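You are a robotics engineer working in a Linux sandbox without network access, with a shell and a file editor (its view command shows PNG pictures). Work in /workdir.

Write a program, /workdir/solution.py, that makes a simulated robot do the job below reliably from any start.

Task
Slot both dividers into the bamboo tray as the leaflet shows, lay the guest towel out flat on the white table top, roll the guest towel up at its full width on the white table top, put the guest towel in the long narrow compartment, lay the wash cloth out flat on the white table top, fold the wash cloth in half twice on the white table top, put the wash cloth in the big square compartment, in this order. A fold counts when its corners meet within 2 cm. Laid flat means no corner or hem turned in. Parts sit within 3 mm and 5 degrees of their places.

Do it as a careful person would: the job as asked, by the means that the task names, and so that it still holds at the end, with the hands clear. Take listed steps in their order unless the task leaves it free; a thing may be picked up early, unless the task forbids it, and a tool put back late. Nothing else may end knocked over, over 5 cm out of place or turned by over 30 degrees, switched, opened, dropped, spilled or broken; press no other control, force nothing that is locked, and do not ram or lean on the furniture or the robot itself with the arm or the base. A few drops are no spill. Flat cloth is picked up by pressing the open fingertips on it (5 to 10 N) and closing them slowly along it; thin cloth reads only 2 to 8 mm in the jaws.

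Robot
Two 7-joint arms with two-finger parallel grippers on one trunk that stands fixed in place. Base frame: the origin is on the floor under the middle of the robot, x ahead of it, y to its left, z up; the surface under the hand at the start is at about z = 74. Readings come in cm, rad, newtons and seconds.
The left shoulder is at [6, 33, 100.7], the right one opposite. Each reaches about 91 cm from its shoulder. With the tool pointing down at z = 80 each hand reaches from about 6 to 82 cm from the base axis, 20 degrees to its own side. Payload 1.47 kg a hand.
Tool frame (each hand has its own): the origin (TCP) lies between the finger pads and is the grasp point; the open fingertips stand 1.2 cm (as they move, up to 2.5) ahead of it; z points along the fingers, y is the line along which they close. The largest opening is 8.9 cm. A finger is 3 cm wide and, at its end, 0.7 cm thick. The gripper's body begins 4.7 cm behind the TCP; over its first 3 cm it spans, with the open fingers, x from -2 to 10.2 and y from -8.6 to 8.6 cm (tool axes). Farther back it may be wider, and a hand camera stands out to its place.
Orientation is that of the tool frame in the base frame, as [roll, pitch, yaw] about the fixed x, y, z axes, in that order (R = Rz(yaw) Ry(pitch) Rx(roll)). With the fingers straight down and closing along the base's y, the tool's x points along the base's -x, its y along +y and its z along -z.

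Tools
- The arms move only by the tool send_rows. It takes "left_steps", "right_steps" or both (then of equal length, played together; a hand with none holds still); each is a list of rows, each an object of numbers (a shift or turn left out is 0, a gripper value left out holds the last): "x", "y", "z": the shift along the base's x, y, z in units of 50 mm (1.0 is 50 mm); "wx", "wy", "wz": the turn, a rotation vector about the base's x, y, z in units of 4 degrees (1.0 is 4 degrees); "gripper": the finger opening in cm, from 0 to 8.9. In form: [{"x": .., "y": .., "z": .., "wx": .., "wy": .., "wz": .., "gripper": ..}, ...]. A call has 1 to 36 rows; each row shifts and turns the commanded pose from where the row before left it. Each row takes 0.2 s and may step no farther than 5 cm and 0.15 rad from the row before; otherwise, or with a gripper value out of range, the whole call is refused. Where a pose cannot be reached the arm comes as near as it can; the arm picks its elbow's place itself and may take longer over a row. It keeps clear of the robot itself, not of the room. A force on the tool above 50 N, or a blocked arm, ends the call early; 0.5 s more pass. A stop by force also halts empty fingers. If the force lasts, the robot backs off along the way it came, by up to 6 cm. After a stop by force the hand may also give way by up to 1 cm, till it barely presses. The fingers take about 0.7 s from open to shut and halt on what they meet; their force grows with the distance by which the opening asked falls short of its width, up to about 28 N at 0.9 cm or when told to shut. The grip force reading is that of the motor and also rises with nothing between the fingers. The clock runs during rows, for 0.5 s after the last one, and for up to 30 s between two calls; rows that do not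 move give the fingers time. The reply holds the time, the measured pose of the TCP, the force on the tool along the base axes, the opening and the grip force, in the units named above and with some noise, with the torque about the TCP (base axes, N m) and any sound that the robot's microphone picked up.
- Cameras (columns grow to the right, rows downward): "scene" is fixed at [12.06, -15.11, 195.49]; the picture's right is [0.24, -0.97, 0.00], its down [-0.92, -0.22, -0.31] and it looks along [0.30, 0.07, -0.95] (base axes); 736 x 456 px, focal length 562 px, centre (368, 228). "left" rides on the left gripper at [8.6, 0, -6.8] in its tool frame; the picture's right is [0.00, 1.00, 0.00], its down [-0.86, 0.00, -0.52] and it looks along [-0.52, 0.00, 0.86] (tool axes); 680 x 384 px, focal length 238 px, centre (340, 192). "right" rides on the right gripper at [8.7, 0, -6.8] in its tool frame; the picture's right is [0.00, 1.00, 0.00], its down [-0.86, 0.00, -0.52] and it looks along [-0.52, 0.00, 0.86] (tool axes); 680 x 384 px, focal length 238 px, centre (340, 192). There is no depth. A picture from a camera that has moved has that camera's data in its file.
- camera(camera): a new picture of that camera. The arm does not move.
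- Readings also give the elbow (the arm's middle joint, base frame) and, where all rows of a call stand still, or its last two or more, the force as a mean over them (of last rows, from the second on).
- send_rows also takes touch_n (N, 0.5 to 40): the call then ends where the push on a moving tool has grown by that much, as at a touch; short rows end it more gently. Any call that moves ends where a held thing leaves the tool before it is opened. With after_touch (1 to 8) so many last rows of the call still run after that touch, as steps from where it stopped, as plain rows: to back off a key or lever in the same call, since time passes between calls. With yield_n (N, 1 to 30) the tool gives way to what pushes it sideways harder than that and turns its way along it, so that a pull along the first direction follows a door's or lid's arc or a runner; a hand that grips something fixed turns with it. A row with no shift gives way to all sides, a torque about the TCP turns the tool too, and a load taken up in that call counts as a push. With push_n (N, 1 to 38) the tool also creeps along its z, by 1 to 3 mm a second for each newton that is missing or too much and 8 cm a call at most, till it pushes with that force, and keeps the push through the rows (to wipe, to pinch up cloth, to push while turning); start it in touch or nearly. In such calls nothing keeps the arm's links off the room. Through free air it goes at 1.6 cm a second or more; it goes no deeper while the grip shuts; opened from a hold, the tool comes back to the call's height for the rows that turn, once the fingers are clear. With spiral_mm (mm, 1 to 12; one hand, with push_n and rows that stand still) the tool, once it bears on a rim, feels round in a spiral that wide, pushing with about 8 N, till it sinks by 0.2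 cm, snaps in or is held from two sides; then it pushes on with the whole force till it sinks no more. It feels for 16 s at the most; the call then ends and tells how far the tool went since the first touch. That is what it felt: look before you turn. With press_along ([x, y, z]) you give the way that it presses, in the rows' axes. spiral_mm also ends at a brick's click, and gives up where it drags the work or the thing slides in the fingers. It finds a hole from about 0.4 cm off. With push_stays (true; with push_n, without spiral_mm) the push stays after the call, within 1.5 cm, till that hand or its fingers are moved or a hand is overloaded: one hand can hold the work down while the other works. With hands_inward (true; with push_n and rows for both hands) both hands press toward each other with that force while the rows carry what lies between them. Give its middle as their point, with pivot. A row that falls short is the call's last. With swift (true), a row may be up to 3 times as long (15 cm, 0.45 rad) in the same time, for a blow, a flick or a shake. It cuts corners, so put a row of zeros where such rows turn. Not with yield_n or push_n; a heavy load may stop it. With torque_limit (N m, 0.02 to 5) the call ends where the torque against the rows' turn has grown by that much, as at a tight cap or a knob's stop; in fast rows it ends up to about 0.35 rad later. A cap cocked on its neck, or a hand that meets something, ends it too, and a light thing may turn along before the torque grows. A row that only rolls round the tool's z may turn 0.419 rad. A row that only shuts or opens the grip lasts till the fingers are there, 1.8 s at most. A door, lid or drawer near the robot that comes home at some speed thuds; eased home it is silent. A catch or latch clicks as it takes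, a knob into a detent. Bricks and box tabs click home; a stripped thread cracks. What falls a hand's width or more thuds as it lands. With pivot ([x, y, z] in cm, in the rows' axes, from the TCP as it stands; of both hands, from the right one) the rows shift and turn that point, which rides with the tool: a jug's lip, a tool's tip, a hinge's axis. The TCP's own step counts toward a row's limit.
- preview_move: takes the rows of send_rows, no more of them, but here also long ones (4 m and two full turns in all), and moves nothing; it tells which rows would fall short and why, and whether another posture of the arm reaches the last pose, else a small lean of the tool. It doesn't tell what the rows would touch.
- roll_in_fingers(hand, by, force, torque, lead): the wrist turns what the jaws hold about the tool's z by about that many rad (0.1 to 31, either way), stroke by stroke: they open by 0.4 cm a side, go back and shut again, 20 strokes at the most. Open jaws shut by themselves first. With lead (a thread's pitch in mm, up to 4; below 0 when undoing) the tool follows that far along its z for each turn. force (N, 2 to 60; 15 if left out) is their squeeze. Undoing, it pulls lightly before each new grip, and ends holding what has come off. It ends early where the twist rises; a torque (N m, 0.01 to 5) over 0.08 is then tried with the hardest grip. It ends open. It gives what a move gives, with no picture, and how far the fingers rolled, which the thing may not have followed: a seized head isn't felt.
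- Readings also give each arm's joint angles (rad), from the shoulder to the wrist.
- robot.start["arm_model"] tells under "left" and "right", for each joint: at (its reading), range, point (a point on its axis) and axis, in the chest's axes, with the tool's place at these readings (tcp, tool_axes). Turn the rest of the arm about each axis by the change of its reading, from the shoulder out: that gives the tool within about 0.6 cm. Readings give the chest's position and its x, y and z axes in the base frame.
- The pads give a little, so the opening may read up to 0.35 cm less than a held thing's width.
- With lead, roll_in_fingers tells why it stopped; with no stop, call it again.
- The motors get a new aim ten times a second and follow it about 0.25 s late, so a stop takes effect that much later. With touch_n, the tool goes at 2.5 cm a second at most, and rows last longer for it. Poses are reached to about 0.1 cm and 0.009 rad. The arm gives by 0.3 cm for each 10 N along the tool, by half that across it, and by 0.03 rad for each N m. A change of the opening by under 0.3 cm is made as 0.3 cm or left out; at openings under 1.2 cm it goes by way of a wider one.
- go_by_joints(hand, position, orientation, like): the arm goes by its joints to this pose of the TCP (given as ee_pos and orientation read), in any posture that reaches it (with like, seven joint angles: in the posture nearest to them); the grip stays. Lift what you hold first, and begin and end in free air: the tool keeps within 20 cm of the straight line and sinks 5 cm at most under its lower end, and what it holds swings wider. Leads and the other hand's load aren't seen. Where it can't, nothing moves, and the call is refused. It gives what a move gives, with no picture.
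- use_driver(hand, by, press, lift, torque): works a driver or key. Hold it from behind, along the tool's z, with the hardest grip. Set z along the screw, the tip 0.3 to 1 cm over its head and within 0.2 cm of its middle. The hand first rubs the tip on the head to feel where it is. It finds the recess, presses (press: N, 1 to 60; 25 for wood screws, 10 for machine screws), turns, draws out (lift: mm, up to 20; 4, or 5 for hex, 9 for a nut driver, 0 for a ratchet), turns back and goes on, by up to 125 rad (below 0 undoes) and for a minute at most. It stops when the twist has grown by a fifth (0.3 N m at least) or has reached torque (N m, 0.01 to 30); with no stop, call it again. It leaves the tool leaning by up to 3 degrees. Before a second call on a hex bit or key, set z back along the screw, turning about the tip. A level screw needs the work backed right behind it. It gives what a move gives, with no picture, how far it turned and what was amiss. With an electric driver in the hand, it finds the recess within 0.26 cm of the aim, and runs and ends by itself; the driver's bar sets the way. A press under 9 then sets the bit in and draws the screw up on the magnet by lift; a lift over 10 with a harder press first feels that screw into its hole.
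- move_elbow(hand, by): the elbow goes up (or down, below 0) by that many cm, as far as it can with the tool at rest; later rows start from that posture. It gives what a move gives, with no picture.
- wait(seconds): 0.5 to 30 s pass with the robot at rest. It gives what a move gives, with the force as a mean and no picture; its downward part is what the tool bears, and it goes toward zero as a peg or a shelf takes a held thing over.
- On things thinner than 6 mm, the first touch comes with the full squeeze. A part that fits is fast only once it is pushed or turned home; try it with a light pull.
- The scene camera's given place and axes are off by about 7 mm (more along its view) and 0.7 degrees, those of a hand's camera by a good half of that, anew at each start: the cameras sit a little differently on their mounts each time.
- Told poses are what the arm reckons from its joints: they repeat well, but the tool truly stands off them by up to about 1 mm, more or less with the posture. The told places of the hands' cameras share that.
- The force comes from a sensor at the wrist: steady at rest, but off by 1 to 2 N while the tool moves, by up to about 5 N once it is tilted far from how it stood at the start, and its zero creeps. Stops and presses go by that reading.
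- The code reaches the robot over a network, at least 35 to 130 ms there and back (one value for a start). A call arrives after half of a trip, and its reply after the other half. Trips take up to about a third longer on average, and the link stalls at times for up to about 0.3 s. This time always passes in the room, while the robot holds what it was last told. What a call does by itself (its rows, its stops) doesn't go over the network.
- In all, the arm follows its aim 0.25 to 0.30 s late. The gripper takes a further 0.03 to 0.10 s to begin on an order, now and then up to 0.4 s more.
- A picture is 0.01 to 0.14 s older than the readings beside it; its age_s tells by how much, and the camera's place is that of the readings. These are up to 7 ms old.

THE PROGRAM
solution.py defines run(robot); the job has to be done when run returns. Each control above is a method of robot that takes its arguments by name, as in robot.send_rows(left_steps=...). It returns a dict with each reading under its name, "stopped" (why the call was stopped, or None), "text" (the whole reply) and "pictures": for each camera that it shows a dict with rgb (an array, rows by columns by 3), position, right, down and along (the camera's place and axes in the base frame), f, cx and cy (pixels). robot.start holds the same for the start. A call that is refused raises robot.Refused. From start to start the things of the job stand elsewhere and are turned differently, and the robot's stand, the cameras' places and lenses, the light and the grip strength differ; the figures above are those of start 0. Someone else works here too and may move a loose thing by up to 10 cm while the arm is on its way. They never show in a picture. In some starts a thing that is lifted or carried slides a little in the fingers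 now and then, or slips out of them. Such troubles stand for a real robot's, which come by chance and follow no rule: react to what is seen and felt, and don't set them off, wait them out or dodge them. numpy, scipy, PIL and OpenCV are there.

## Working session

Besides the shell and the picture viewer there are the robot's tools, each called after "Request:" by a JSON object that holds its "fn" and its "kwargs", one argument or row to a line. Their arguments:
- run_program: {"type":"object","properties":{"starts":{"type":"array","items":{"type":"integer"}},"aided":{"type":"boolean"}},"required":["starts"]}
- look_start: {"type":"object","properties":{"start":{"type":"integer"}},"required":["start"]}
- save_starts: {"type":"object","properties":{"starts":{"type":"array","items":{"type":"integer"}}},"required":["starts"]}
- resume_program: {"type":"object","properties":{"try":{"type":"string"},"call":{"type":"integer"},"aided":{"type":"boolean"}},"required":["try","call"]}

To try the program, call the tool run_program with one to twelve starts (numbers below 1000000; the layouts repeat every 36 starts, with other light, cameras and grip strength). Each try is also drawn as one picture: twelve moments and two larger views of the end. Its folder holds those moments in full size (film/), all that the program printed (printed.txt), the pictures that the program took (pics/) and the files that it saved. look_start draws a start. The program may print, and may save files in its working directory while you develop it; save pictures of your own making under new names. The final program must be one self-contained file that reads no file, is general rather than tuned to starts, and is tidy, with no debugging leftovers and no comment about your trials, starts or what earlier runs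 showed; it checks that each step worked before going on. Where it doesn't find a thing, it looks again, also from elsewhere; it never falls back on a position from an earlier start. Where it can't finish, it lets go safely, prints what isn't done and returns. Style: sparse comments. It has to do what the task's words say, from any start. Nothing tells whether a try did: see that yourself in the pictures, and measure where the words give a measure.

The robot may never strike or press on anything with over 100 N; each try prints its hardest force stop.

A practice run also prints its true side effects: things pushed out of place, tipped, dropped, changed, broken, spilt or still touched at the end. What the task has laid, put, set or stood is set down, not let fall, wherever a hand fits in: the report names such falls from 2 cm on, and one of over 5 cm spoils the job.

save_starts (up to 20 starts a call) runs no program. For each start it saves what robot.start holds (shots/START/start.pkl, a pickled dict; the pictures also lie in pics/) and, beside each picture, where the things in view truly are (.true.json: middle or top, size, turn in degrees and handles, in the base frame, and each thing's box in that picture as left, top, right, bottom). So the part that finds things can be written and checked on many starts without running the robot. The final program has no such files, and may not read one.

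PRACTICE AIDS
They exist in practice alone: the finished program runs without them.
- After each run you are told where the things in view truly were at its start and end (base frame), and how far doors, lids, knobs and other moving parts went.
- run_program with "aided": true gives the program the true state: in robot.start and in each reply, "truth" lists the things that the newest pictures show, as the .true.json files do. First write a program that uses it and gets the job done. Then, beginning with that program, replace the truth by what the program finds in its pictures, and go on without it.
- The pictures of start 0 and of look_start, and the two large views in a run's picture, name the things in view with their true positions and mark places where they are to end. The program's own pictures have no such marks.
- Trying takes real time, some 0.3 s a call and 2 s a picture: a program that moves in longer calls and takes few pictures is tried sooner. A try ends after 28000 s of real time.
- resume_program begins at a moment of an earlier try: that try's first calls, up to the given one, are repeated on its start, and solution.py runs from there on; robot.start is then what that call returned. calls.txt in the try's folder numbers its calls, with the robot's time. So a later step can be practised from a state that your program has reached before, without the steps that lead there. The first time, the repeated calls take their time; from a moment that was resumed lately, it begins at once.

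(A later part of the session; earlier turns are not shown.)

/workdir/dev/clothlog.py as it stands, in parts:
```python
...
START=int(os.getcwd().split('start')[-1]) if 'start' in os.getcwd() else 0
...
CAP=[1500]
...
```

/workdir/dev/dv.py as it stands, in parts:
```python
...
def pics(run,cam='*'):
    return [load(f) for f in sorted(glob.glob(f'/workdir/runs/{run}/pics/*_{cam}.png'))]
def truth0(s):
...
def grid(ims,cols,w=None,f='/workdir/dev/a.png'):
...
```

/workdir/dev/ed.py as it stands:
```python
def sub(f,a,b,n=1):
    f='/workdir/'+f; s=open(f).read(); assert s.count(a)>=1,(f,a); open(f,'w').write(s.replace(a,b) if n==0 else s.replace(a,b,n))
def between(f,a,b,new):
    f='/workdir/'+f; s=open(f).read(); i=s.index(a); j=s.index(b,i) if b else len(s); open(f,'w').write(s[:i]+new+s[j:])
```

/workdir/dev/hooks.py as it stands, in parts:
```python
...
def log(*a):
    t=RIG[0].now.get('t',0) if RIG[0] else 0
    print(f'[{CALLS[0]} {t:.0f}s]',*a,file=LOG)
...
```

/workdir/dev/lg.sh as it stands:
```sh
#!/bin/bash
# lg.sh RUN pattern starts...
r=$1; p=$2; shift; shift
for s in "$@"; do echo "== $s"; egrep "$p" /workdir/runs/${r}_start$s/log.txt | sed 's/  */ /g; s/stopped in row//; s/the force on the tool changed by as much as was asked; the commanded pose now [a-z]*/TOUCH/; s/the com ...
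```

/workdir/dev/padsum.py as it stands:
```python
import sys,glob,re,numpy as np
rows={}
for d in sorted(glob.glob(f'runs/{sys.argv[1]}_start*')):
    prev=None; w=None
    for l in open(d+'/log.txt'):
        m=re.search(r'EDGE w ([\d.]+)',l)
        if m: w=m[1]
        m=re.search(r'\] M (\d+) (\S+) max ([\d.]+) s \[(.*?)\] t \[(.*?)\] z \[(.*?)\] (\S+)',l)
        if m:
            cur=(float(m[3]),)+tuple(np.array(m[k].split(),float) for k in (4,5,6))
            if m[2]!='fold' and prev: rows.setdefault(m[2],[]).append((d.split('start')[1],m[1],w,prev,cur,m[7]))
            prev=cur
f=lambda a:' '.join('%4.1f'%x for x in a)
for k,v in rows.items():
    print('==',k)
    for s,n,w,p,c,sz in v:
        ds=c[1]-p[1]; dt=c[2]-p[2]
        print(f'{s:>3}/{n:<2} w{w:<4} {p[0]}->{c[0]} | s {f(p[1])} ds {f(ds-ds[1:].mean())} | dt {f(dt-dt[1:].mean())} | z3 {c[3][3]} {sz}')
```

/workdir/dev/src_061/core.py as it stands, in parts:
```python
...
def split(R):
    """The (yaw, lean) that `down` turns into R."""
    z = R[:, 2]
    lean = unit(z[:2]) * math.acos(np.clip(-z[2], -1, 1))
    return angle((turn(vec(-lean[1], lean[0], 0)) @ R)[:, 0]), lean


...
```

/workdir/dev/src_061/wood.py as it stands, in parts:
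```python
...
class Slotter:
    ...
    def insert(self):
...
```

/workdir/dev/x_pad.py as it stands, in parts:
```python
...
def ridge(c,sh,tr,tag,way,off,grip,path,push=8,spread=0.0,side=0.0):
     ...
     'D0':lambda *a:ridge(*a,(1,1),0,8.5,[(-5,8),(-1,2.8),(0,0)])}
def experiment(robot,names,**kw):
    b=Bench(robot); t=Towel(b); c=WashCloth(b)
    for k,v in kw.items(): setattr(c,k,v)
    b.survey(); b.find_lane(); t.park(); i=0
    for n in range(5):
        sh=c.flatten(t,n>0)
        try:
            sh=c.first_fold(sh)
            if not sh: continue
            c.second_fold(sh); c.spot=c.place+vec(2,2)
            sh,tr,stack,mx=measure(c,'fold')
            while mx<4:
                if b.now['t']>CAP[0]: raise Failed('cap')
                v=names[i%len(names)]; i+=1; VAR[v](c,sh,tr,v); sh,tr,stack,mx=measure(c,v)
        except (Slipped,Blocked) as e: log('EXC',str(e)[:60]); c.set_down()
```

View /workdir/dev/a.png

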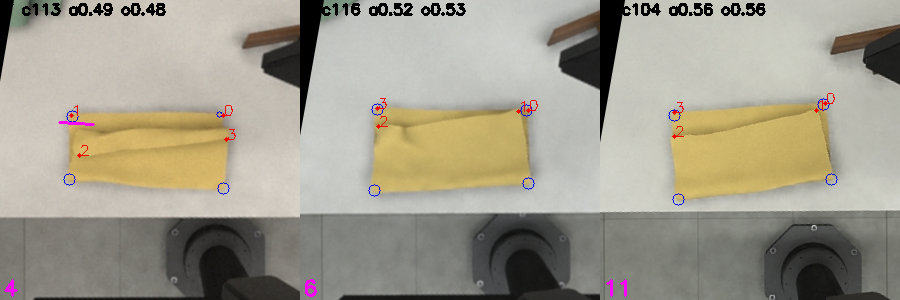

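```bash
cd /workdir; python3 - <<'EOF'
import sys; sys.path.insert(0,'dev')
from ed import *
between('dev/x_pad.py',"VAR={","def experiment(",'''P2=[(2,7),(-1,3.5),(1,0)]
VAR={'U2':lambda *a:ridge(*a,(1,0),-1.5,8.0,P2,spread=-1),
     'U4':lambda *a:ridge(*a,(-1,0),-1.5,8.0,P2,spread=-1),
     'V2':lambda *a:ridge(*a,(0,1),-1.5,8.0,P2,spread=-1,side=.7),
     'V4':lambda *a:ridge(*a,(0,-1),-1.5,8.0,P2,spread=-1,side=-.7)}
''')
sub('dev/x_pad.py',"while mx<4","while mx<3.2")
EOF
cat > solution.py <<'EOF'
import sys; sys.path[:0]=['/workdir/dev']
from clothlog import START,CAP,log,Failed
CAP[0]=500
V={17:['V2'],18:['V4'],20:['U4'],21:['V2'],22:['V4'],23:['U4'],24:['V2'],25:['V4'],26:['U2'],27:['V2'],29:['V4'],30:['U4']}
def run(robot):
    import x_pad
    try: x_pad.experiment(robot,V[START],SKEW=1.1)
    except Failed as e: log('FAILED',e)
EOF
```

```text
(no output)
```

Request:
{"fn": "run_program", "kwargs": {
  "starts": [17,18,20,21,22,23,24,25,26,27,29,30],
  "aided": true
}}

```text
start 17: the program ran to its end; ended at 525 s after 212 calls; force stops 0; side effects: none; picture: runs/064_start17/film.png
truly, at the start (base frame, cm): bamboo tray middle [45.7, -37.9, 76.2], turned -6.0 degrees; long divider middle [79.9, -5.0, 76.5], turned 83.0 degrees; short divider middle [57.4, -3.4, 76.9], turned -76.0 degrees; guest towel middle [37.4, 35.3, 76.1], its own corners [[27.1, 29.7, 74.4], [41.8, 25.9, 77.0], [50.4, 27.1, 74.9], [29.8, 38.8, 76.8]], 29% lying open; white table top top [59.0, 0.0, 74.0], turned -90.0 degrees; long narrow compartment top [35.7, -36.8, 74.6], turned -6.0 degrees; wash cloth middle [64.2, 30.9, 76.1], its own corners [[71.9, 19.9, 74.3], [66.1, 32.9, 74.3], [64.2, 41.6, 74.8], [56.6, 25.8, 74.8]], 29% lying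 open; big square compartment top [50.1, -44.9, 74.6], turned -6.0 degrees; divider rack middle [60.0, -3.5, 74.9], turned -76.0 degrees
truly, at the end (base frame, cm): bamboo tray middle [45.7, -37.9, 76.2], turned -6.0 degrees; long divider middle [79.9, -5.0, 76.5], turned 83.0 degrees; short divider middle [57.4, -3.4, 76.9], turned -76.0 degrees; guest towel middle [72.6, 61.2, 75.7], its own corners [[58.7, 48.1, 74.6], [81.0, 54.0, 77.4], [88.0, 58.7, 74.7], [64.9, 59.5, 76.2]], 41% lying open; white table top top [59.0, 0.0, 74.0], turned -90.0 degrees; long narrow compartment top [35.7, -36.8, 74.6], turned -6.0 degrees; wash cloth middle [45.6, 27.3, 74.6], its own corners [[51.1, 41.4, 74.3], [52.8, 14.4, 74.7], [52.1, 13.2, 75.1], [51.8, 40.8, 75.3]], 53% lying open; big square compartment top [50.1, -44.9, 74.6], turned -6.0 degrees; divider rack middle [60.0, -3.5, 74.9], turned -76.0 degrees

start 18: the program ran to its end; ended at 536 s after 208 calls; force stops 0; side effects: none; picture: runs/064_start18/film.png
truly, at the start (base frame, cm): bamboo tray middle [61.1, -45.3, 76.2], turned -6.0 degrees; long divider middle [73.3, -8.7, 76.9], turned -76.0 degrees; short divider middle [68.8, -9.8, 76.9], turned -76.0 degrees; guest towel middle [51.8, 32.5, 76.1], its own corners [[40.5, 29.1, 74.5], [50.9, 22.5, 76.7], [64.0, 22.5, 74.8], [43.1, 34.7, 78.0]], 29% lying open; white table top top [74.0, -5.0, 74.0], turned -90.0 degrees; long narrow compartment top [51.1, -44.2, 74.6], turned -6.0 degrees; wash cloth middle [83.3, 23.8, 76.0], its own corners [[86.3, 10.5, 74.3], [86.1, 24.5, 74.2], [88.7, 33.0, 74.4], [72.3, 22.2, 74.8]], 33% lying open; big square compartment top [65.4, -52.3, 74.6], turned -6.0 degrees; divider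 rack middle [71.4, -9.9, 74.9], turned -76.0 degrees
truly, at the end (base frame, cm): bamboo tray middle [61.1, -45.3, 76.2], turned -6.0 degrees; long divider middle [73.3, -9.0, 76.9], turned -77.0 degrees; short divider middle [68.8, -9.9, 76.9], turned -76.0 degrees; guest towel middle [79.6, 54.9, 75.7], its own corners [[69.1, 44.0, 74.5], [84.4, 44.4, 77.2], [93.6, 48.0, 74.8], [70.3, 55.5, 78.0]], 35% lying open; white table top top [74.0, -5.0, 74.0], turned -90.0 degrees; long narrow compartment top [51.1, -44.2, 74.6], turned -6.0 degrees; wash cloth middle [64.8, 20.1, 74.8], its own corners [[67.3, 36.9, 76.3], [64.5, 11.4, 75.4], [64.2, 2.9, 74.3], [49.6, 26.2, 74.3]], 62% lying open; big square compartment top [65.4, -52.3, 74.6], turned -6.0 degrees; divider rack middle [71.4, -10.0, 74.9], turned -76.0 degrees

start 20: the program ran to its end; ended at 502 s after 242 calls; force stops 0; side effects: none; picture: runs/064_start20/film.png
truly, at the start (base frame, cm): bamboo tray middle [46.5, -47.4, 76.2], turned -90.0 degrees; long divider middle [59.9, -8.9, 76.9], turned -100.0 degrees; short divider middle [55.3, -8.1, 76.9], turned -100.0 degrees; guest towel middle [38.5, 25.0, 76.1], its own corners [[27.2, 20.9, 74.5], [42.8, 17.4, 76.2], [52.5, 15.8, 74.6], [30.2, 28.2, 78.7]], 29% lying open; white table top top [59.0, -10.0, 74.0], turned -90.0 degrees; long narrow compartment top [46.5, -37.3, 74.6], turned -90.0 degrees; wash cloth middle [65.6, 24.9, 76.0], its own corners [[76.1, 16.9, 74.3], [67.1, 27.5, 74.2], [62.8, 35.9, 74.3], [58.8, 15.4, 74.8]], 33% lying open; big square compartment top [39.9, -52.4, 74.6], turned -90.0 degrees; divider rack middle [57.7, -9.3, 74.9], turned -100.0 degrees
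truly, at the end (base frame, cm): bamboo tray middle [46.5, -47.4, 76.2], turned -90.0 degrees; long divider middle [59.9, -8.9, 76.9], turned -100.0 degrees; short divider middle [55.3, -8.1, 76.9], turned -100.0 degrees; guest towel middle [72.0, 52.0, 75.9], its own corners [[62.9, 41.9, 74.6], [75.7, 44.2, 77.8], [79.8, 40.2, 74.5], [64.1, 56.7, 78.3]], 29% lying open; white table top top [59.0, -10.0, 74.0], turned -90.0 degrees; long narrow compartment top [46.5, -37.3, 74.6], turned -90.0 degrees; wash cloth middle [48.5, 15.4, 76.1], its own corners [[56.5, 12.2, 75.0], [56.3, 11.6, 75.5], [56.8, 13.9, 75.9], [56.1, 13.0, 74.3]], 21% lying open; big square compartment top [39.9, -52.4, 74.6], turned -90.0 degrees; divider rack middle [57.7, -9.3, 74.9], turned -100.0 degrees

start 21: the program ran to its end; ended at 535 s after 225 calls; force stops 0; side effects: none; picture: runs/064_start21/film.png
truly, at the start (base frame, cm): bamboo tray middle [46.9, -47.9, 76.2], turned 91.0 degrees; long divider middle [59.3, -9.1, 76.9], turned -108.0 degrees; short divider middle [54.9, -7.7, 76.9], turned -108.0 degrees; guest towel middle [38.5, 21.6, 76.2], its own corners [[27.6, 17.3, 74.4], [39.5, 13.7, 74.9], [51.4, 11.8, 74.4], [30.0, 24.5, 78.9]], 27% lying open; white table top top [59.0, -10.0, 74.0], turned -90.0 degrees; long narrow compartment top [47.1, -58.0, 74.6], turned 91.0 degrees; wash cloth middle [65.8, 18.5, 76.1], its own corners [[73.5, 7.5, 74.3], [67.7, 20.5, 74.3], [65.9, 29.0, 74.9], [58.3, 13.2, 74.8]], 29% lying open; big square compartment top [53.4, -42.8, 74.6], turned 91.0 degrees; divider rack middle [57.1, -9.2, 74.9], turned -108.0 degrees
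truly, at the end (base frame, cm): bamboo tray middle [46.9, -47.9, 76.2], turned 91.0 degrees; long divider middle [59.3, -9.1, 76.9], turned -108.0 degrees; short divider middle [54.9, -7.7, 76.9], turned -108.0 degrees; guest towel middle [72.4, 51.4, 75.9], its own corners [[58.8, 42.1, 74.6], [78.2, 42.6, 77.3], [80.6, 41.0, 74.6], [64.2, 55.3, 78.6]], 33% lying open; white table top top [59.0, -10.0, 74.0], turned -90.0 degrees; long narrow compartment top [47.1, -58.0, 74.6], turned 91.0 degrees; wash cloth middle [45.0, 23.4, 74.7], its own corners [[52.2, 10.0, 74.4], [51.5, 37.7, 74.3], [46.5, 36.5, 75.9], [45.4, 8.9, 75.5]], 52% lying open; big square compartment top [53.4, -42.8, 74.6], turned 91.0 degrees; divider rack middle [57.1, -9.2, 74.9], turned -108.0 degrees

start 22: the program ran to its end; ended at 510 s after 209 calls; force stops 0; side effects: none; picture: runs/064_start22/film.png
truly, at the start (base frame, cm): bamboo tray middle [51.4, -50.9, 76.2], turned 3.0 degrees; long divider middle [77.6, -14.1, 76.5], turned 86.0 degrees; short divider middle [61.6, -17.9, 76.9], turned -112.0 degrees; guest towel middle [43.4, 24.2, 76.2], its own corners [[32.5, 20.1, 74.5], [42.8, 14.6, 76.3], [56.6, 14.9, 74.5], [34.7, 26.4, 79.3]], 28% lying open; white table top top [64.0, -15.0, 74.0], turned -90.0 degrees; long narrow compartment top [41.3, -51.4, 74.6], turned 3.0 degrees; wash cloth middle [71.6, 15.8, 75.9], its own corners [[78.6, 4.5, 74.3], [73.8, 17.3, 74.3], [71.9, 26.9, 74.3], [61.3, 10.7, 74.8]], 32% lying open; big square compartment top [56.8, -57.1, 74.6], turned 3.0 degrees; divider rack middle [63.6, -19.5, 74.9], turned -112.0 degrees
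truly, at the end (base frame, cm): bamboo tray middle [51.4, -50.9, 76.2], turned 3.0 degrees; long divider middle [77.6, -14.1, 76.5], turned 86.0 degrees; short divider middle [61.6, -17.9, 76.9], turned -112.0 degrees; guest towel middle [76.5, 46.5, 75.8], its own corners [[68.8, 33.4, 74.6], [77.1, 36.9, 76.4], [91.6, 42.8, 74.6], [68.8, 46.0, 79.9]], 32% lying open; white table top top [64.0, -15.0, 74.0], turned -90.0 degrees; long narrow compartment top [41.3, -51.4, 74.6], turned 3.0 degrees; wash cloth middle [53.8, 19.9, 74.3], its own corners [[67.5, 34.0, 74.3], [67.6, 6.6, 75.3], [40.2, 5.6, 74.3], [39.8, 33.5, 74.7]], 100% lying open; big square compartment top [56.8, -57.1, 74.6], turned 3.0 degrees; divider rack middle [63.6, -19.5, 74.9], turned -112.0 degrees

start 23: the program ran to its end; ended at 532 s after 215 calls; force stops 1, the hardest at 50 N; side effects: none; picture: runs/064_start23/film.png
truly, at the start (base frame, cm): bamboo tray middle [52.6, -50.1, 76.2], turned -82.0 degrees; long divider middle [60.9, -4.1, 76.9], turned -77.0 degrees; short divider middle [56.4, -5.1, 76.9], turned -77.0 degrees; guest towel middle [45.6, 36.1, 76.2], its own corners [[34.5, 32.1, 74.4], [48.2, 26.7, 77.2], [57.9, 26.0, 74.9], [37.0, 38.7, 78.6]], 29% lying open; white table top top [64.0, 0.0, 74.0], turned -90.0 degrees; long narrow compartment top [51.2, -40.1, 74.6], turned -82.0 degrees; wash cloth middle [71.8, 27.1, 75.9], its own corners [[77.2, 15.3, 74.3], [74.1, 28.7, 74.2], [73.8, 38.1, 74.3], [60.7, 22.5, 74.8]], 33% lying open; big square compartment top [46.8, -56.0, 74.6], turned -82.0 degrees; divider rack middle [59.0, -5.3, 74.9], turned -77.0 degrees
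truly, at the end (base frame, cm): bamboo tray middle [52.6, -50.1, 76.2], turned -82.0 degrees; long divider middle [60.9, -4.1, 76.9], turned -77.0 degrees; short divider middle [56.4, -5.1, 76.9], turned -77.0 degrees; guest towel middle [78.8, 58.3, 75.7], its own corners [[68.6, 47.3, 74.6], [81.4, 49.2, 77.5], [91.6, 50.5, 74.7], [70.0, 61.3, 77.3]], 34% lying open; white table top top [64.0, 0.0, 74.0], turned -90.0 degrees; long narrow compartment top [51.2, -40.1, 74.6], turned -82.0 degrees; wash cloth middle [56.2, 28.8, 74.5], its own corners [[38.1, 34.5, 74.3], [53.4, 21.0, 74.3], [72.2, 23.3, 74.5], [63.7, 44.0, 75.3]], 84% lying open; big square compartment top [46.8, -56.0, 74.6], turned -82.0 degrees; divider rack middle [59.0, -5.3, 74.9], turned -77.0 degrees

start 24: the program ran to its end; ended at 515 s after 219 calls; force stops 0; side effects: none; picture: runs/064_start24/film.png
truly, at the start (base frame, cm): bamboo tray middle [46.3, -50.0, 76.2], turned -103.0 degrees; long divider middle [66.2, -5.7, 76.9], turned -80.0 degrees; short divider middle [61.6, -6.5, 76.9], turned -80.0 degrees; guest towel middle [38.0, 30.8, 76.2], its own corners [[27.0, 26.5, 74.4], [37.2, 21.4, 76.0], [51.3, 21.4, 74.4], [29.8, 33.7, 79.0]], 28% lying open; white table top top [59.0, -5.0, 74.0], turned -90.0 degrees; long narrow compartment top [48.5, -40.2, 74.6], turned -103.0 degrees; wash cloth middle [63.1, 28.6, 75.9], its own corners [[69.7, 17.3, 74.3], [65.1, 30.3, 74.3], [63.3, 39.9, 74.3], [53.0, 22.4, 74.8]], 33% lying open; big square compartment top [38.9, -53.5, 74.6], turned -103.0 degrees; divider rack middle [64.2, -6.8, 74.9], turned -80.0 degrees
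truly, at the end (base frame, cm): bamboo tray middle [46.3, -50.0, 76.2], turned -103.0 degrees; long divider middle [66.2, -5.7, 76.9], turned -80.0 degrees; short divider middle [61.6, -6.5, 76.9], turned -80.0 degrees; guest towel middle [72.9, 54.7, 75.8], its own corners [[69.4, 41.1, 74.7], [77.6, 46.8, 77.2], [85.1, 48.6, 74.8], [64.4, 54.2, 78.6]], 29% lying open; white table top top [59.0, -5.0, 74.0], turned -90.0 degrees; long narrow compartment top [48.5, -40.2, 74.6], turned -103.0 degrees; wash cloth middle [47.5, 20.5, 75.4], its own corners [[54.5, 14.5, 75.3], [53.7, 14.1, 76.6], [53.9, 14.6, 74.3], [53.7, 14.0, 75.1]], 26% lying open; big square compartment top [38.9, -53.5, 74.6], turned -103.0 degrees; divider rack middle [64.2, -6.8, 74.9], turned -80.0 degrees

start 25: the program ran to its end; ended at 503 s after 240 calls; force stops 0; side effects: none; picture: runs/064_start25/film.png
truly, at the start (base frame, cm): bamboo tray middle [52.4, -50.3, 76.2], turned 7.0 degrees; long divider middle [65.4, -14.2, 76.9], turned -67.0 degrees; short divider middle [61.1, -16.0, 76.9], turned -67.0 degrees; guest towel middle [42.8, 27.0, 76.2], its own corners [[31.6, 23.2, 74.4], [43.7, 17.2, 77.5], [55.6, 16.8, 74.4], [34.6, 30.3, 79.1]], 29% lying open; white table top top [64.0, -10.0, 74.0], turned -90.0 degrees; long narrow compartment top [42.4, -51.4, 74.6], turned 7.0 degrees; wash cloth middle [71.7, 18.9, 76.1], its own corners [[78.3, 7.2, 74.3], [73.8, 21.0, 74.2], [72.5, 29.1, 74.9], [64.2, 13.9, 74.8]], 29% lying open; big square compartment top [58.2, -56.2, 74.6], turned 7.0 degrees; divider rack middle [63.7, -15.7, 74.9], turned -67.0 degrees
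truly, at the end (base frame, cm): bamboo tray middle [52.4, -50.3, 76.2], turned 7.0 degrees; long divider middle [65.4, -14.2, 76.9], turned -67.0 degrees; short divider middle [61.1, -16.0, 76.9], turned -67.0 degrees; guest towel middle [79.1, 48.3, 75.8], its own corners [[71.5, 36.8, 74.5], [83.2, 39.3, 77.5], [91.7, 40.6, 74.6], [70.0, 52.0, 77.7]], 31% lying open; white table top top [64.0, -10.0, 74.0], turned -90.0 degrees; long narrow compartment top [42.4, -51.4, 74.6], turned 7.0 degrees; wash cloth middle [47.7, 10.5, 75.6], its own corners [[52.7, 3.6, 76.7], [52.7, 4.4, 75.9], [51.7, 5.1, 74.3], [52.6, 4.1, 77.2]], 24% lying open; big square compartment top [58.2, -56.2, 74.6], turned 7.0 degrees; divider rack middle [63.7, -15.7, 74.9], turned -67.0 degrees

start 26: the program ran to its end; ended at 510 s after 214 calls; force stops 0; side effects: none; picture: runs/064_start26/film.png
truly, at the start (base frame, cm): bamboo tray middle [58.8, -41.8, 76.2], turned -6.0 degrees; long divider middle [85.6, 0.7, 76.5], turned -80.0 degrees; short divider middle [68.0, 0.3, 76.9], turned -114.0 degrees; guest towel middle [47.7, 35.3, 76.2], its own corners [[36.5, 32.6, 74.5], [47.0, 25.0, 77.1], [58.9, 24.5, 74.7], [39.0, 38.6, 78.8]], 28% lying open; white table top top [69.0, 0.0, 74.0], turned -90.0 degrees; long narrow compartment top [48.8, -40.8, 74.6], turned -6.0 degrees; wash cloth middle [75.1, 29.0, 76.1], its own corners [[82.5, 17.8, 74.3], [77.5, 31.2, 74.2], [75.8, 39.5, 74.7], [67.6, 24.5, 74.8]], 30% lying open; big square compartment top [63.2, -48.8, 74.6], turned -6.0 degrees; divider rack middle [70.0, -1.4, 74.9], turned -114.0 degrees
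truly, at the end (base frame, cm): bamboo tray middle [58.8, -41.8, 76.2], turned -6.0 degrees; long divider middle [85.6, 0.7, 76.5], turned -80.0 degrees; short divider middle [68.0, 0.3, 76.9], turned -114.0 degrees; guest towel middle [80.8, 61.1, 75.6], its own corners [[63.4, 64.6, 74.5], [74.1, 55.7, 76.8], [80.1, 47.7, 74.9], [76.6, 69.0, 76.6]], 36% lying open; white table top top [69.0, 0.0, 74.0], turned -90.0 degrees; long narrow compartment top [48.8, -40.8, 74.6], turned -6.0 degrees; wash cloth middle [55.6, 35.0, 74.4], its own corners [[44.1, 49.4, 75.1], [41.6, 22.1, 74.6], [62.7, 20.7, 74.9], [64.9, 47.8, 74.9]], 89% lying open; big square compartment top [63.2, -48.8, 74.6], turned -6.0 degrees; divider rack middle [70.0, -1.4, 74.9], turned -114.0 degrees

start 27: the program ran to its end; ended at 503 s after 203 calls; force stops 0; side effects: none; picture: runs/064_start27/film.png
truly, at the start (base frame, cm): bamboo tray middle [51.4, -38.9, 76.2], turned -87.0 degrees; long divider middle [68.3, -4.5, 76.9], turned -93.0 degrees; short divider middle [63.7, -4.2, 76.9], turned -93.0 degrees; guest towel middle [42.2, 35.7, 76.1], its own corners [[31.3, 32.6, 74.4], [41.8, 25.0, 77.3], [54.1, 25.3, 74.6], [33.6, 39.3, 77.7]], 29% lying open; white table top top [64.0, -5.0, 74.0], turned -90.0 degrees; long narrow compartment top [50.9, -28.9, 74.6], turned -87.0 degrees; wash cloth middle [74.3, 24.8, 76.0], its own corners [[80.2, 13.2, 74.3], [76.9, 26.4, 74.3], [77.1, 35.2, 74.9], [63.7, 18.9, 74.8]], 33% lying open; big square compartment top [45.2, -44.3, 74.6], turned -87.0 degrees; divider rack middle [66.1, -5.1, 74.9], turned -93.0 degrees
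truly, at the end (base frame, cm): bamboo tray middle [51.4, -38.9, 76.2], turned -87.0 degrees; long divider middle [68.3, -4.5, 76.9], turned -93.0 degrees; short divider middle [63.7, -4.2, 76.9], turned -93.0 degrees; guest towel middle [78.4, 57.1, 75.7], its own corners [[72.0, 43.5, 74.5], [82.0, 47.8, 77.2], [93.3, 52.8, 74.6], [69.4, 56.6, 77.5]], 33% lying open; white table top top [64.0, -5.0, 74.0], turned -90.0 degrees; long narrow compartment top [50.9, -28.9, 74.6], turned -87.0 degrees; wash cloth middle [46.9, 28.5, 75.7], its own corners [[45.0, 41.5, 75.2], [48.1, 37.9, 75.3], [53.6, 33.1, 74.3], [43.9, 25.1, 77.2]], 35% lying open; big square compartment top [45.2, -44.3, 74.6], turned -87.0 degrees; divider rack middle [66.1, -5.1, 74.9], turned -93.0 degrees

start 29: the program ran to its end; ended at 518 s after 248 calls; force stops 0; side effects: none; picture: runs/064_start29/film.png
truly, at the start (base frame, cm): bamboo tray middle [52.9, -54.7, 76.2], turned -10.0 degrees; long divider middle [64.9, -14.6, 76.9], turned -72.0 degrees; short divider middle [60.5, -16.0, 76.9], turned -72.0 degrees; guest towel middle [47.3, 19.7, 76.1], its own corners [[36.4, 17.9, 74.5], [46.9, 11.4, 75.1], [57.6, 7.6, 74.8], [39.1, 24.3, 78.1]], 28% lying open; white table top top [69.0, -15.0, 74.0], turned -90.0 degrees; long narrow compartment top [43.0, -52.8, 74.6], turned -10.0 degrees; wash cloth middle [75.3, 19.5, 76.0], its own corners [[83.7, 9.8, 74.3], [77.7, 21.5, 74.3], [76.3, 30.0, 74.5], [65.8, 14.5, 74.8]], 32% lying open; big square compartment top [56.7, -62.0, 74.6], turned -10.0 degrees; divider rack middle [63.1, -16.0, 74.9], turned -72.0 degrees
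truly, at the end (base frame, cm): bamboo tray middle [52.9, -54.7, 76.2], turned -10.0 degrees; long divider middle [64.9, -14.6, 76.9], turned -72.0 degrees; short divider middle [60.5, -16.0, 76.9], turned -72.0 degrees; guest towel middle [80.7, 46.2, 75.4], its own corners [[75.2, 28.3, 74.6], [90.3, 42.0, 78.0], [96.0, 50.7, 74.3], [73.5, 42.0, 74.8]], 44% lying open; white table top top [69.0, -15.0, 74.0], turned -90.0 degrees; long narrow compartment top [43.0, -52.8, 74.6], turned -10.0 degrees; wash cloth middle [45.7, 15.3, 76.1], its own corners [[45.8, 7.5, 74.3], [47.3, 7.0, 75.3], [46.4, 6.7, 75.5], [46.4, 9.0, 76.6]], 21% lying open; big square compartment top [56.7, -62.0, 74.6], turned -10.0 degrees; divider rack middle [63.1, -16.0, 74.9], turned -72.0 degrees

start 30: the program ran to its end; ended at 530 s after 215 calls; force stops 0; side effects: none; picture: runs/064_start30/film.png
truly, at the start (base frame, cm): bamboo tray middle [48.7, -39.0, 76.2], turned -3.0 degrees; long divider middle [60.9, 0.1, 76.9], turned -73.0 degrees; short divider middle [56.5, -1.2, 76.9], turned -73.0 degrees; guest towel middle [42.6, 32.6, 76.2], its own corners [[32.2, 27.8, 74.5], [42.6, 22.9, 76.1], [55.3, 23.5, 74.8], [33.8, 35.0, 78.4]], 28% lying open; white table top top [64.0, -5.0, 74.0], turned -90.0 degrees; wash cloth middle [75.0, 27.3, 75.9], its own corners [[79.4, 14.5, 74.3], [77.4, 28.5, 74.2], [77.8, 37.9, 74.3], [64.4, 23.6, 74.8]], 32% lying open; big square compartment top [53.4, -45.8, 74.6], turned -3.0 degrees; divider rack middle [59.1, -1.2, 74.9], turned -73.0 degrees; leaflet middle [84.3, -45.2, 87.3], turned -87.0 degrees
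truly, at the end (base frame, cm): bamboo tray middle [48.7, -39.0, 76.2], turned -3.0 degrees; long divider middle [60.9, 0.1, 76.9], turned -73.0 degrees; short divider middle [56.5, -1.2, 76.9], turned -73.0 degrees; guest towel middle [78.2, 56.2, 75.9], its own corners [[73.5, 43.4, 74.6], [80.9, 46.9, 77.4], [90.9, 50.1, 74.7], [68.7, 57.6, 78.6]], 31% lying open; white table top top [64.0, -5.0, 74.0], turned -90.0 degrees; long narrow compartment top [38.6, -38.6, 74.6], turned -3.0 degrees; wash cloth middle [46.0, 26.4, 75.3], its own corners [[52.2, 20.6, 74.5], [50.9, 20.5, 77.4], [52.1, 19.6, 75.8], [51.9, 19.1, 75.1]], 27% lying open; big square compartment top [53.4, -45.8, 74.6], turned -3.0 degrees; divider rack middle [59.1, -1.2, 74.9], turned -73.0 degrees
```

```bash
cd /workdir; python3 dev/padsum.py 064; for s in 17 18 20 21 22 23 24 25 26 27 29 30; do W=140 dev/lg.sh 064 'FOLD1|TIDY|STOP|EXC' $s | sed 's/^\[[0-9]* //' | sed -E 's/TIDY (True|False) \[[^]]*\]/T\1/' | cut -c1-75; done
```

```text
== U4
 20/2  w1.91 1.8->2.2 | s  0.8 -0.1  0.1  1.6 ds  0.1 -0.1 -0.2  0.2 | dt  0.2 -0.0  0.4 -0.3 | z3 1.9 13.1x14.7
 20/3  w2.08 2.2->2.5 | s  1.1  0.0  0.1  2.0 ds -0.2  0.1 -0.2  0.2 | dt  0.4  0.0  0.1 -0.1 | z3 1.9 13.7x14.4
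 20/4  w2.11 2.5->2.4 | s  0.9  0.1 -0.1  2.2 ds -0.0 -0.0  0.1 -0.0 | dt  0.0  0.0  0.0 -0.1 | z3 1.8 12.5x14.9
 20/5  w2.28 2.4->2.4 | s  0.8 -0.0 -0.1  2.1 ds  0.3  0.0  0.0 -0.0 | dt -0.2  0.0 -0.1  0.0 | z3 1.9 12.9x14.9
 20/6  w2.15 2.4->2.6 | s  0.9 -0.2 -0.3  1.9 ds  0.1  0.2 -0.2 -0.0 | dt -0.2 -0.1  0.1 -0.0 | z3 1.7 11.5x15.5
 20/7  w2.15 2.6->2.6 | s  1.4  0.4 -0.1  2.3 ds -0.1 -0.1  0.1  0.0 | dt -0.2  0.0 -0.1  0.0 | z3 1.8 10.5x15.7
 20/8  w2.24 2.6->2.6 | s  1.4  0.4  0.1  2.4 ds  0.2  0.1 -0.0 -0.0 | dt  0.1 -0.1  0.1  0.0 | z3 1.7 10.6x15.7
 20/9  w2.28 2.6->2.5 | s  1.5  0.4 -0.0  2.3 ds  0.0  0.0  0.0 -0.1 | dt -0.0 -0.0  0.1 -0.0 | z3 1.8 10.8x15.6
 20/10 w2.28 2.5->2.6 | s  1.5  0.4  0.0  2.2 ds -0.1  0.1 -0.1 -0.1 | dt -0.0 -0.1  0.1  0.0 | z3 1.8 10.9x15.7
 20/11 w2.28 2.6->2.5 | s  1.4  0.5 -0.1  2.1 ds  0.0  0.0  0.0 -0.1 | dt  0.0  0.0  0.0 -0.1 | z3 1.8 11.0x15.7
 20/12 w2.28 2.5->2.4 | s  1.4  0.5 -0.1  2.0 ds  0.0 -0.0 -0.0  0.0 | dt  0.2  0.1 -0.1  0.1 | z3 1.9 11.1x15.7
 20/13 w2.24 2.4->2.4 | s  1.5  0.6  0.0  2.1 ds -0.0 -0.0  0.1 -0.0 | dt  0.1  0.0 -0.1  0.0 | z3 1.9 11.2x15.7
 23/2  w1.89 1.8->5.5 | s  0.8  0.3 -0.1  1.7 ds -1.8  1.8 -0.8 -0.9 | dt  4.9  0.1  0.4 -0.4 | z3 1.7 12.8x15.1
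== V2
 21/2  w1.89 1.3->1.9 | s  0.9 -0.1  0.6  1.2 ds  0.2  0.1 -0.1 -0.1 | dt -0.4  0.2  0.5 -0.7 | z3 2.7 13.8x13.1
 21/3  w2.11 1.9->3.4 | s  0.7 -0.4  0.1  0.7 ds -0.3 -0.1 -0.1  0.3 | dt  3.0  1.0 -0.2 -0.7 | z3 2.3 14.2x11.7
 24/2  w2.01 1.6->1.6 | s  1.2  0.3  0.0  1.7 ds -0.6  0.2 -0.1 -0.2 | dt  0.3 -0.1  0.2 -0.1 | z3 2.3 14.3x13.6
 24/3  w2.11 1.6->3.1 | s  0.7  0.6  0.0  1.6 ds  0.1 -0.2 -0.1  0.2 | dt  2.0  0.6  0.2 -0.7 | z3 2.7 14.0x12.5
 24/4  w2.07 3.1->6.6 | s  0.5  0.1 -0.4  1.5 ds -0.6 -0.1  0.4 -0.2 | dt  3.1  1.8 -1.5 -0.4 | z3 2.1 14.1x12.9
 24/6  w1.9  1.7->0.9 | s  1.0 -0.0  0.3  0.1 ds -0.5 -0.1  0.1 -0.1 | dt  1.0  0.3 -0.1 -0.3 | z3 2.6 13.7x13.8
== V4
 22/2  w2.03 1.5->1.9 | s  1.1  0.1 -0.0  1.5 ds  0.1 -0.1  0.0  0.0 | dt  1.0  0.7 -0.2 -0.6 | z3 2.1 13.9x13.2
 22/3  w2.45 1.9->2.0 | s  1.0 -0.2 -0.2  1.3 ds  0.2 -0.0  0.1 -0.0 | dt  0.1 -0.3 -0.1  0.3 | z3 2.2 14.2x11.5
 22/4  w2.03 2.0->7.4 | s  1.7  0.3  0.4  1.8 ds -0.0  0.1  0.1 -0.1 | dt  3.8  4.1 -1.9 -2.1 | z3 1.0 15.0x11.3
 25/2  w2.08 1.1->2.6 | s  1.7  1.1  0.6  0.8 ds  0.5  0.0 -0.4  0.4 | dt  1.9 -0.1  0.3 -0.2 | z3 3.3 14.6x13.2
 25/3  w2.24 2.6->2.8 | s  2.7  1.6  0.7  1.7 ds -0.0  0.1  0.1 -0.1 | dt  0.3 -0.1  0.0  0.1 | z3 3.2 14.8x13.4
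 25/4  w2.21 2.8->2.6 | s  2.9  1.9  1.0  1.8 ds -0.1  0.1 -0.0 -0.0 | dt -0.1 -0.0 -0.0  0.1 | z3 3.2 14.6x12.8
 25/5  w2.24 2.6->2.4 | s  2.6  1.8  0.8  1.6 ds  0.1  0.0  0.1 -0.1 | dt -0.3 -0.0 -0.0  0.1 | z3 3.1 14.6x12.8
 25/6  w2.3  2.4->2.3 | s  2.5  1.6  0.7  1.3 ds -0.1 -0.2 -0.0  0.3 | dt  0.1  0.1  0.1 -0.2 | z3 3.2 14.6x12.8
 25/7  w2.4  2.3->2.2 | s  2.6  1.6  0.9  1.8 ds -0.0  0.1  0.0 -0.1 | dt -0.2 -0.1  0.0  0.0 | z3 3.2 14.6x12.9
 25/8  w2.43 2.2->2.0 | s  2.5  1.6  0.8  1.6 ds -0.1 -0.0  0.1 -0.1 | dt -0.1 -0.0 -0.0  0.1 | z3 3.2 14.8x12.7
 25/9  w2.5  2.0->1.9 | s  2.5  1.7  1.0  1.6 ds -0.0  0.1 -0.0 -0.0 | dt -0.1 -0.1  0.0  0.1 | z3 3.2 14.8x12.5
 25/10 w2.53 1.9->1.8 | s  2.7  2.0  1.2  1.8 ds -0.1  0.0  0.0 -0.1 | dt -0.0 -0.0  0.1 -0.0 | z3 3.2 14.7x12.6
 29/2  w1.88 1.6->1.9 | s  1.5 -0.0  0.2  1.2 ds  0.2  0.3 -0.4  0.1 | dt  0.3 -0.4  0.2  0.3 | z3 2.5 14.3x13.4
 29/3  w1.95 1.9->2.1 | s  1.9  0.5  0.0  1.5 ds -0.3  0.0 -0.1  0.1 | dt  0.3  0.0 -0.1  0.0 | z3 2.4 14.3x13.5
 29/4  w2.01 2.1->2.2 | s  1.7  0.6 -0.0  1.7 ds -0.2 -0.1 -0.1  0.1 | dt  0.1  0.1  0.0 -0.2 | z3 2.4 14.6x12.0
 29/5  w2.05 2.2->2.2 | s  1.9  0.9  0.3  2.2 ds -0.1  0.0  0.2 -0.2 | dt  0.4 -0.0 -0.3  0.4 | z3 2.6 15.2x12.2
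 29/6  w2.05 2.2->2.3 | s  2.4  1.5  1.1  2.6 ds -0.2  0.1 -0.2  0.0 | dt -0.2 -0.2  0.2  0.0 | z3 2.6 15.1x11.9
 29/7  w2.05 2.3->2.2 | s  1.9  1.3  0.6  2.3 ds -0.1  0.2  0.1 -0.2 | dt  0.0 -0.2 -0.1  0.2 | z3 2.6 15.2x12.1
 29/8  w2.08 2.2->2.3 | s  2.5  2.2  1.4  2.8 ds -0.2  0.1 -0.2  0.2 | dt  0.3 -0.0  0.2 -0.1 | z3 2.5 15.3x11.6
 29/9  w2.05 2.3->2.3 | s  2.4  2.4  1.3  3.1 ds -0.2 -0.0  0.1 -0.0 | dt  0.1 -0.1  0.0  0.0 | z3 2.5 15.3x11.7
 29/10 w2.05 2.3->2.3 | s  2.1  2.3  1.3  3.0 ds -0.2  0.0 -0.0  0.0 | dt -0.2  0.0 -0.1  0.0 | z3 2.5 15.3x11.7
 29/11 w2.11 2.3->2.3 | s  2.1  2.5  1.5  3.2 ds  0.9 -0.9  0.5  0.4 | dt  0.3  0.9  1.2 -2.0 | z3 2.6 11.5x15.3
== 17
354s] FOLD1 True 13.5x28.0 gap0.7 [-5.3 -0.7] [-6.5 -0.7]
386s] TFalse max 7.0 s[1. 0. 0.9 3.3] t[0. 6.7 6.5 0.5]
== 18
417s] FOLD1 False 14.0x28.6 gap1.7 [2.2 -2.3] [-0.7 -1.5]
== 20
174s] FOLD1 True 13.7x28.1 gap0.6 [0.6 -0.5] [-0.3 -0.9]
206s] TFalse max 1.8 s[0.9 0. 0.1 1.7] t[0. 0.5 0.2 0.]
== 21
236s] FOLD1 True 13.8x28.4 gap1.0 [0.5 -1.5] [-0.9 -0.9]
268s] TTrue max 1.3 s[1. 0. 0.7 1.3] t[0. 0.9 0. 0.7]
== 22
255s] FOLD1 True 13.8x28.3 gap0.7 [0.6 -1.3] [-0.2 -1.]
288s] TTrue max 1.5 s[1.1 0.1 0. 1.5] t[0.1 0.1 0. 0.1]
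== 23
310s] STOP {'push_n': 6}  5 (left hand): the force on the tool passed its l
310s] EXC wash cloth
371s] FOLD1 True 13.9x28.2 gap0.9 [0.6 -1.3] [-0.4 -0.5]
404s] TTrue max 1.8 s[0.9 0.4 0. 1.8] t[0. 0.2 0.1 0.2]
== 24
182s] FOLD1 True 13.8x28.0 gap0.6 [0. 0.] [-0.3 -0.7]
217s] TTrue max 1.6 s[1.1 0.3 0. 1.6] t[0. 0.2 0.1 0.2]
454s] FOLD1 True 14.0x28.2 gap1.2 [0.4 -1.9] [-1. -0.6]
487s] TTrue max 1.7 s[1. 0. 0.3 0.1] t[0. 0.9 0.5 1.5]
== 25
258s] FOLD1 True 13.7x28.3 gap0.9 [0.7 -1.4] [-0.9 -0.6]
290s] TTrue max 1.1 s[1.1 0.6 0. 0.2] t[0. 0.8 0. 0.5]
== 26
296s] FOLD1 True 13.4x28.0 gap1.3 [-4.8 -2.7] [-5.9 -1.2]
328s] TFalse max 6.7 s[2. 0. 3.4 5.1] t[0. 4.6 6.5 1.]
== 27
307s] FOLD1 False 14.6x27.8 gap1.1 [-3.2 -0.6] [-1.2 0.1]
467s] FOLD1 False 15.0x27.6 gap1.7 [-12. -5.] [-4.3 -1.6]
== 29
254s] FOLD1 True 13.9x28.4 gap1.0 [0.2 -1.2] [-1.1 -1.4]
286s] TTrue max 1.6 s[1.5 0. 0.2 1.2] t[0. 0.5 0.3 1.3]
== 30
286s] FOLD1 False 13.9x28.5 gap1.5 [1.6 -2.1] [-0.4 -1.5]
494s] FOLD1 True 13.9x28.5 gap1.2 [1.2 -1.6] [-0.4 -1.4]
528s] TTrue max 1.7 s[1.5 0. 0.5 1.3] t[0. 0.2 0. 1.3]
```

```bash
cd /workdir; for d in runs/064_start*; do grep -B4 "FOLD1" $d/log.txt | egrep "pinch|FOLD1|lay_edge" | sed -E "s/^\[[0-9]+ [0-9]+s\] //; s/pinch //; s/lay_edge -> None//" | paste - - - | sed "s/^/${d##*start} /"; done | tr -d "'" | cut -c1-150; for s in 17 26 27 18 30; do grep -B1 FOLD1 runs/064_start$s/log.txt | grep look | cut -c1-90;  grep find_lane runs/064_start$s/log.txt; done; grep -B6 -A1 STOP runs/064_start23/log.txt | cut -c1-300
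```

```text
17 [(l, 0.47, 0.1), (r, 0.44, 0.1)]	 [0.47, 0.44]	FOLD1 True 13.5x28.0 gap0.7 [-5.3 -0.7] [-6.5 -0.7]
18 [(l, 0.51, 0.1), (r, 0.51, 0.1)]	 [0.48, 0.48]	FOLD1 False 14.0x28.6 gap1.7 [ 2.2 -2.3] [-0.7 -1.5]
20 [(l, 0.53, 0.1), (r, 0.49, 0.1)]	 [0.53, 0.49]	FOLD1 True 13.7x28.1 gap0.6 [ 0.6 -0.5] [-0.3 -0.9]
21 [(l, 0.43, 0.1), (r, 0.53, 0.1)]	 [0.4, 0.47]	FOLD1 True 13.8x28.4 gap1.0 [ 0.5 -1.5] [-0.9 -0.9]
22 [(l, 0.56, 0.11), (r, 0.53, 0.1)]	 [0.53, 0.53]	FOLD1 True 13.8x28.3 gap0.7 [ 0.6 -1.3] [-0.2 -1. ]
23 [(l, 0.53, 0.1), (r, 0.53, 0.11)]	 [0.53, 0.53]	FOLD1 True 13.9x28.2 gap0.9 [ 0.6 -1.3] [-0.4 -0.5]
24 [(l, 0.48, 0.1), (r, 0.54, 0.1)]	 [0.48, 0.51]	FOLD1 True 13.8x28.0 gap0.6 [0. 0.] [-0.3 -0.7]
24 [(l, 0.44, 0.11), (r, 0.48, 0.1)]	 [0.31, 0.44]	FOLD1 True 14.0x28.2 gap1.2 [ 0.4 -1.9] [-1.  -0.6]
25 [(l, 0.51, 0.1), (r, 0.58, 0.1)]	 [0.48, 0.58]	FOLD1 True 13.7x28.3 gap0.9 [ 0.7 -1.4] [-0.9 -0.6]
26 [(l, 0.44, 0.11), (r, 0.55, 0.1)]	 [0.44, 0.51]	FOLD1 True 13.4x28.0 gap1.3 [-4.8 -2.7] [-5.9 -1.2]
27 [(l, 0.47, 0.11), (r, 0.47, 0.1)]	 [0.43, 0.47]	FOLD1 False 14.6x27.8 gap1.1 [-3.2 -0.6] [-1.2  0.1]
27 [(l, 0.59, 0.1), (r, 0.59, 0.1)]	 [0.62, 0.59]	FOLD1 False 15.0x27.6 gap1.7 [-12.  -5.] [-4.3 -1.6]
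29 [(l, 0.49, 0.11), (r, 0.49, 0.1)]	 [0.49, 0.49]	FOLD1 True 13.9x28.4 gap1.0 [ 0.2 -1.2] [-1.1 -1.4]
30 [(l, 0.49, 0.1), (r, 0.61, 0.11)]	 [0.49, 0.49]	FOLD1 False 13.9x28.5 gap1.5 [ 1.6 -2.1] [-0.4 -1.5]
30 [(l, 0.49, 0.1), (r, 0.53, 0.1)]	 [0.49, 0.53]	FOLD1 True 13.9x28.5 gap1.2 [ 1.2 -1.6] [-0.4 -1.4]
[143 354s] look 10 w a0.51 0.52 o[38.7 27.6] 2d 13.6x28.2 gap0.5 76.5
[24 43s] find_lane -> None (24.00, 69.00, 37, 14.50)
[129 296s] look 9 w a0.50 0.51 o[38.8 33.5] 2d 13.5x28.2 gap1.2 78.2
[24 42s] find_lane -> None (33.50, 71.00, 37.00, 20.20)
[129 307s] look 9 w a0.53 0.53 o[37.5 30.2] 1d 14.7x27.9 gap1.1 76.1
[192 467s] look 14 w a0.52 0.53 o[37.7 25. ] 14d 14.9x27.8 gap1.2 77.3
[24 42s] find_lane -> None (29.75, 65.75, 37, 16.30)
[165 417s] look 12 w a0.53 0.53 o[44.8 24.4] -3d 14.1x28.9 gap1.8 76.3
[24 43s] find_lane -> None (39.25, 65.25, 42.75, 10.60)
[125 286s] look 8 w a0.53 0.51 o[38.8 33.9] 5d 14.0x28.7 gap1.5 76.8
[200 494s] look 14 w a0.53 0.53 o[38.4 33.6] -1d 14.1x28.7 gap1.1 76.2
[26 49s] find_lane -> None (29.00, 64.00, 37, 18.10)
[106 254s] look 8 w a0.89 0.88 o[39.9 28.6] 0d 24.6x27.6 gap0.6 75.9
[110 270s] pinch [('1@0.4', 0.64, 0.01), ('0@0.3', 0.55, 0.01)]
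[113 276s] pull_taut -> 23.62 ('(41.03)', [0.64, 0.53])
[115 285s] lay -> None ('(23.62, True)', [0.64, 0.53])
[120 296s] look 9 w a1.00 1.0 o[36.3 28.3] 3d 27.3x27.8 gap0.7 75.5
[120 296s] flatten -> Shape 
[124 310s] STOP {'push_n': 6} stopped in row 5 (left hand): the force on the tool passed its limit at 50 N (the readings are from after the  (array([36.86, 38.85, 76.63]), array([-0.9, -0.1,  3. ])) (array([37.67, 17.96, 76.73]), array([ 0.8, -0.9,  1.8]))
[124 310s] pinch [('l', 3.8, 0.09), ('r', 2.48, 0.09)]
```

```bash
cd /workdir; ls runs/064_start17/pics | tail -12; grep -n "camera" runs/064_start17/calls.txt | tail -12 | cut -c1-100; grep -h "lay_edge" runs/064_start17/log.txt
```

```text
199_right.json
199_right.png
209_right.json
209_right.png
222_right.json
222_right.png
226_right.json
226_right.png
243_right.json
243_right.png
251_right.json
251_right.png
115:115 274.2 s camera
129:129 316.4 s camera
136:136 337.5 s camera
143:143 353.7 s camera
155:155 386.5 s camera
158:158 388.7 s camera
162:162 393.3 s camera
171:171 415.3 s camera
182:182 451.1 s camera
186:186 454.8 s camera
202:202 495.9 s camera
209:209 517.0 s camera
[139 346s] lay_edge -> None [0.47, 0.44]
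[151 377s] lay_edge -> None [0.4]
[212 525s] lay_edge -> None [0.47, 0.51]
```

```bash
cd /workdir; cat > dev/midarc.py <<'EOF'
import sys,glob,re; sys.path.insert(0,'/workdir/dev')
from dv import *
ims=[]
for spec in sys.argv[1:]:
    d='/workdir/runs/'+spec
    L=open(d+'/log.txt').read().split('\n')
    cams=[int(l.split()[0]) for l in open(d+'/calls.txt') if 'camera' in l]
    pics=sorted(glob.glob(d+'/pics/*.png')); pics=[p for p in pics if not p.split('/')[-1].startswith('000')]
    for l in L:
        m=re.match(r'\[(\d+) .*FOLD1 (\S+) \S+ \S+ (.*)',l)
        if m:
            i=cams.index(int(m[1]))-1
            im=np.array(Image.open(pics[i]).convert('RGB'))[130:384,200:480].copy(); im=cv2.resize(im,None,fx=1.2,fy=1.2)
            cv2.putText(im,spec.split('start')[1]+' '+m[3].replace('  ',' '),(3,16),0,.5,(255,0,0),2); ims.append(im)
grid(ims,4,336); print(len(ims))
EOF
python3 dev/midarc.py 064_start17 064_start26 064_start27 064_start20 064_start22 064_start24 064_start18 062_start4 063_start6
```

```text
12
```

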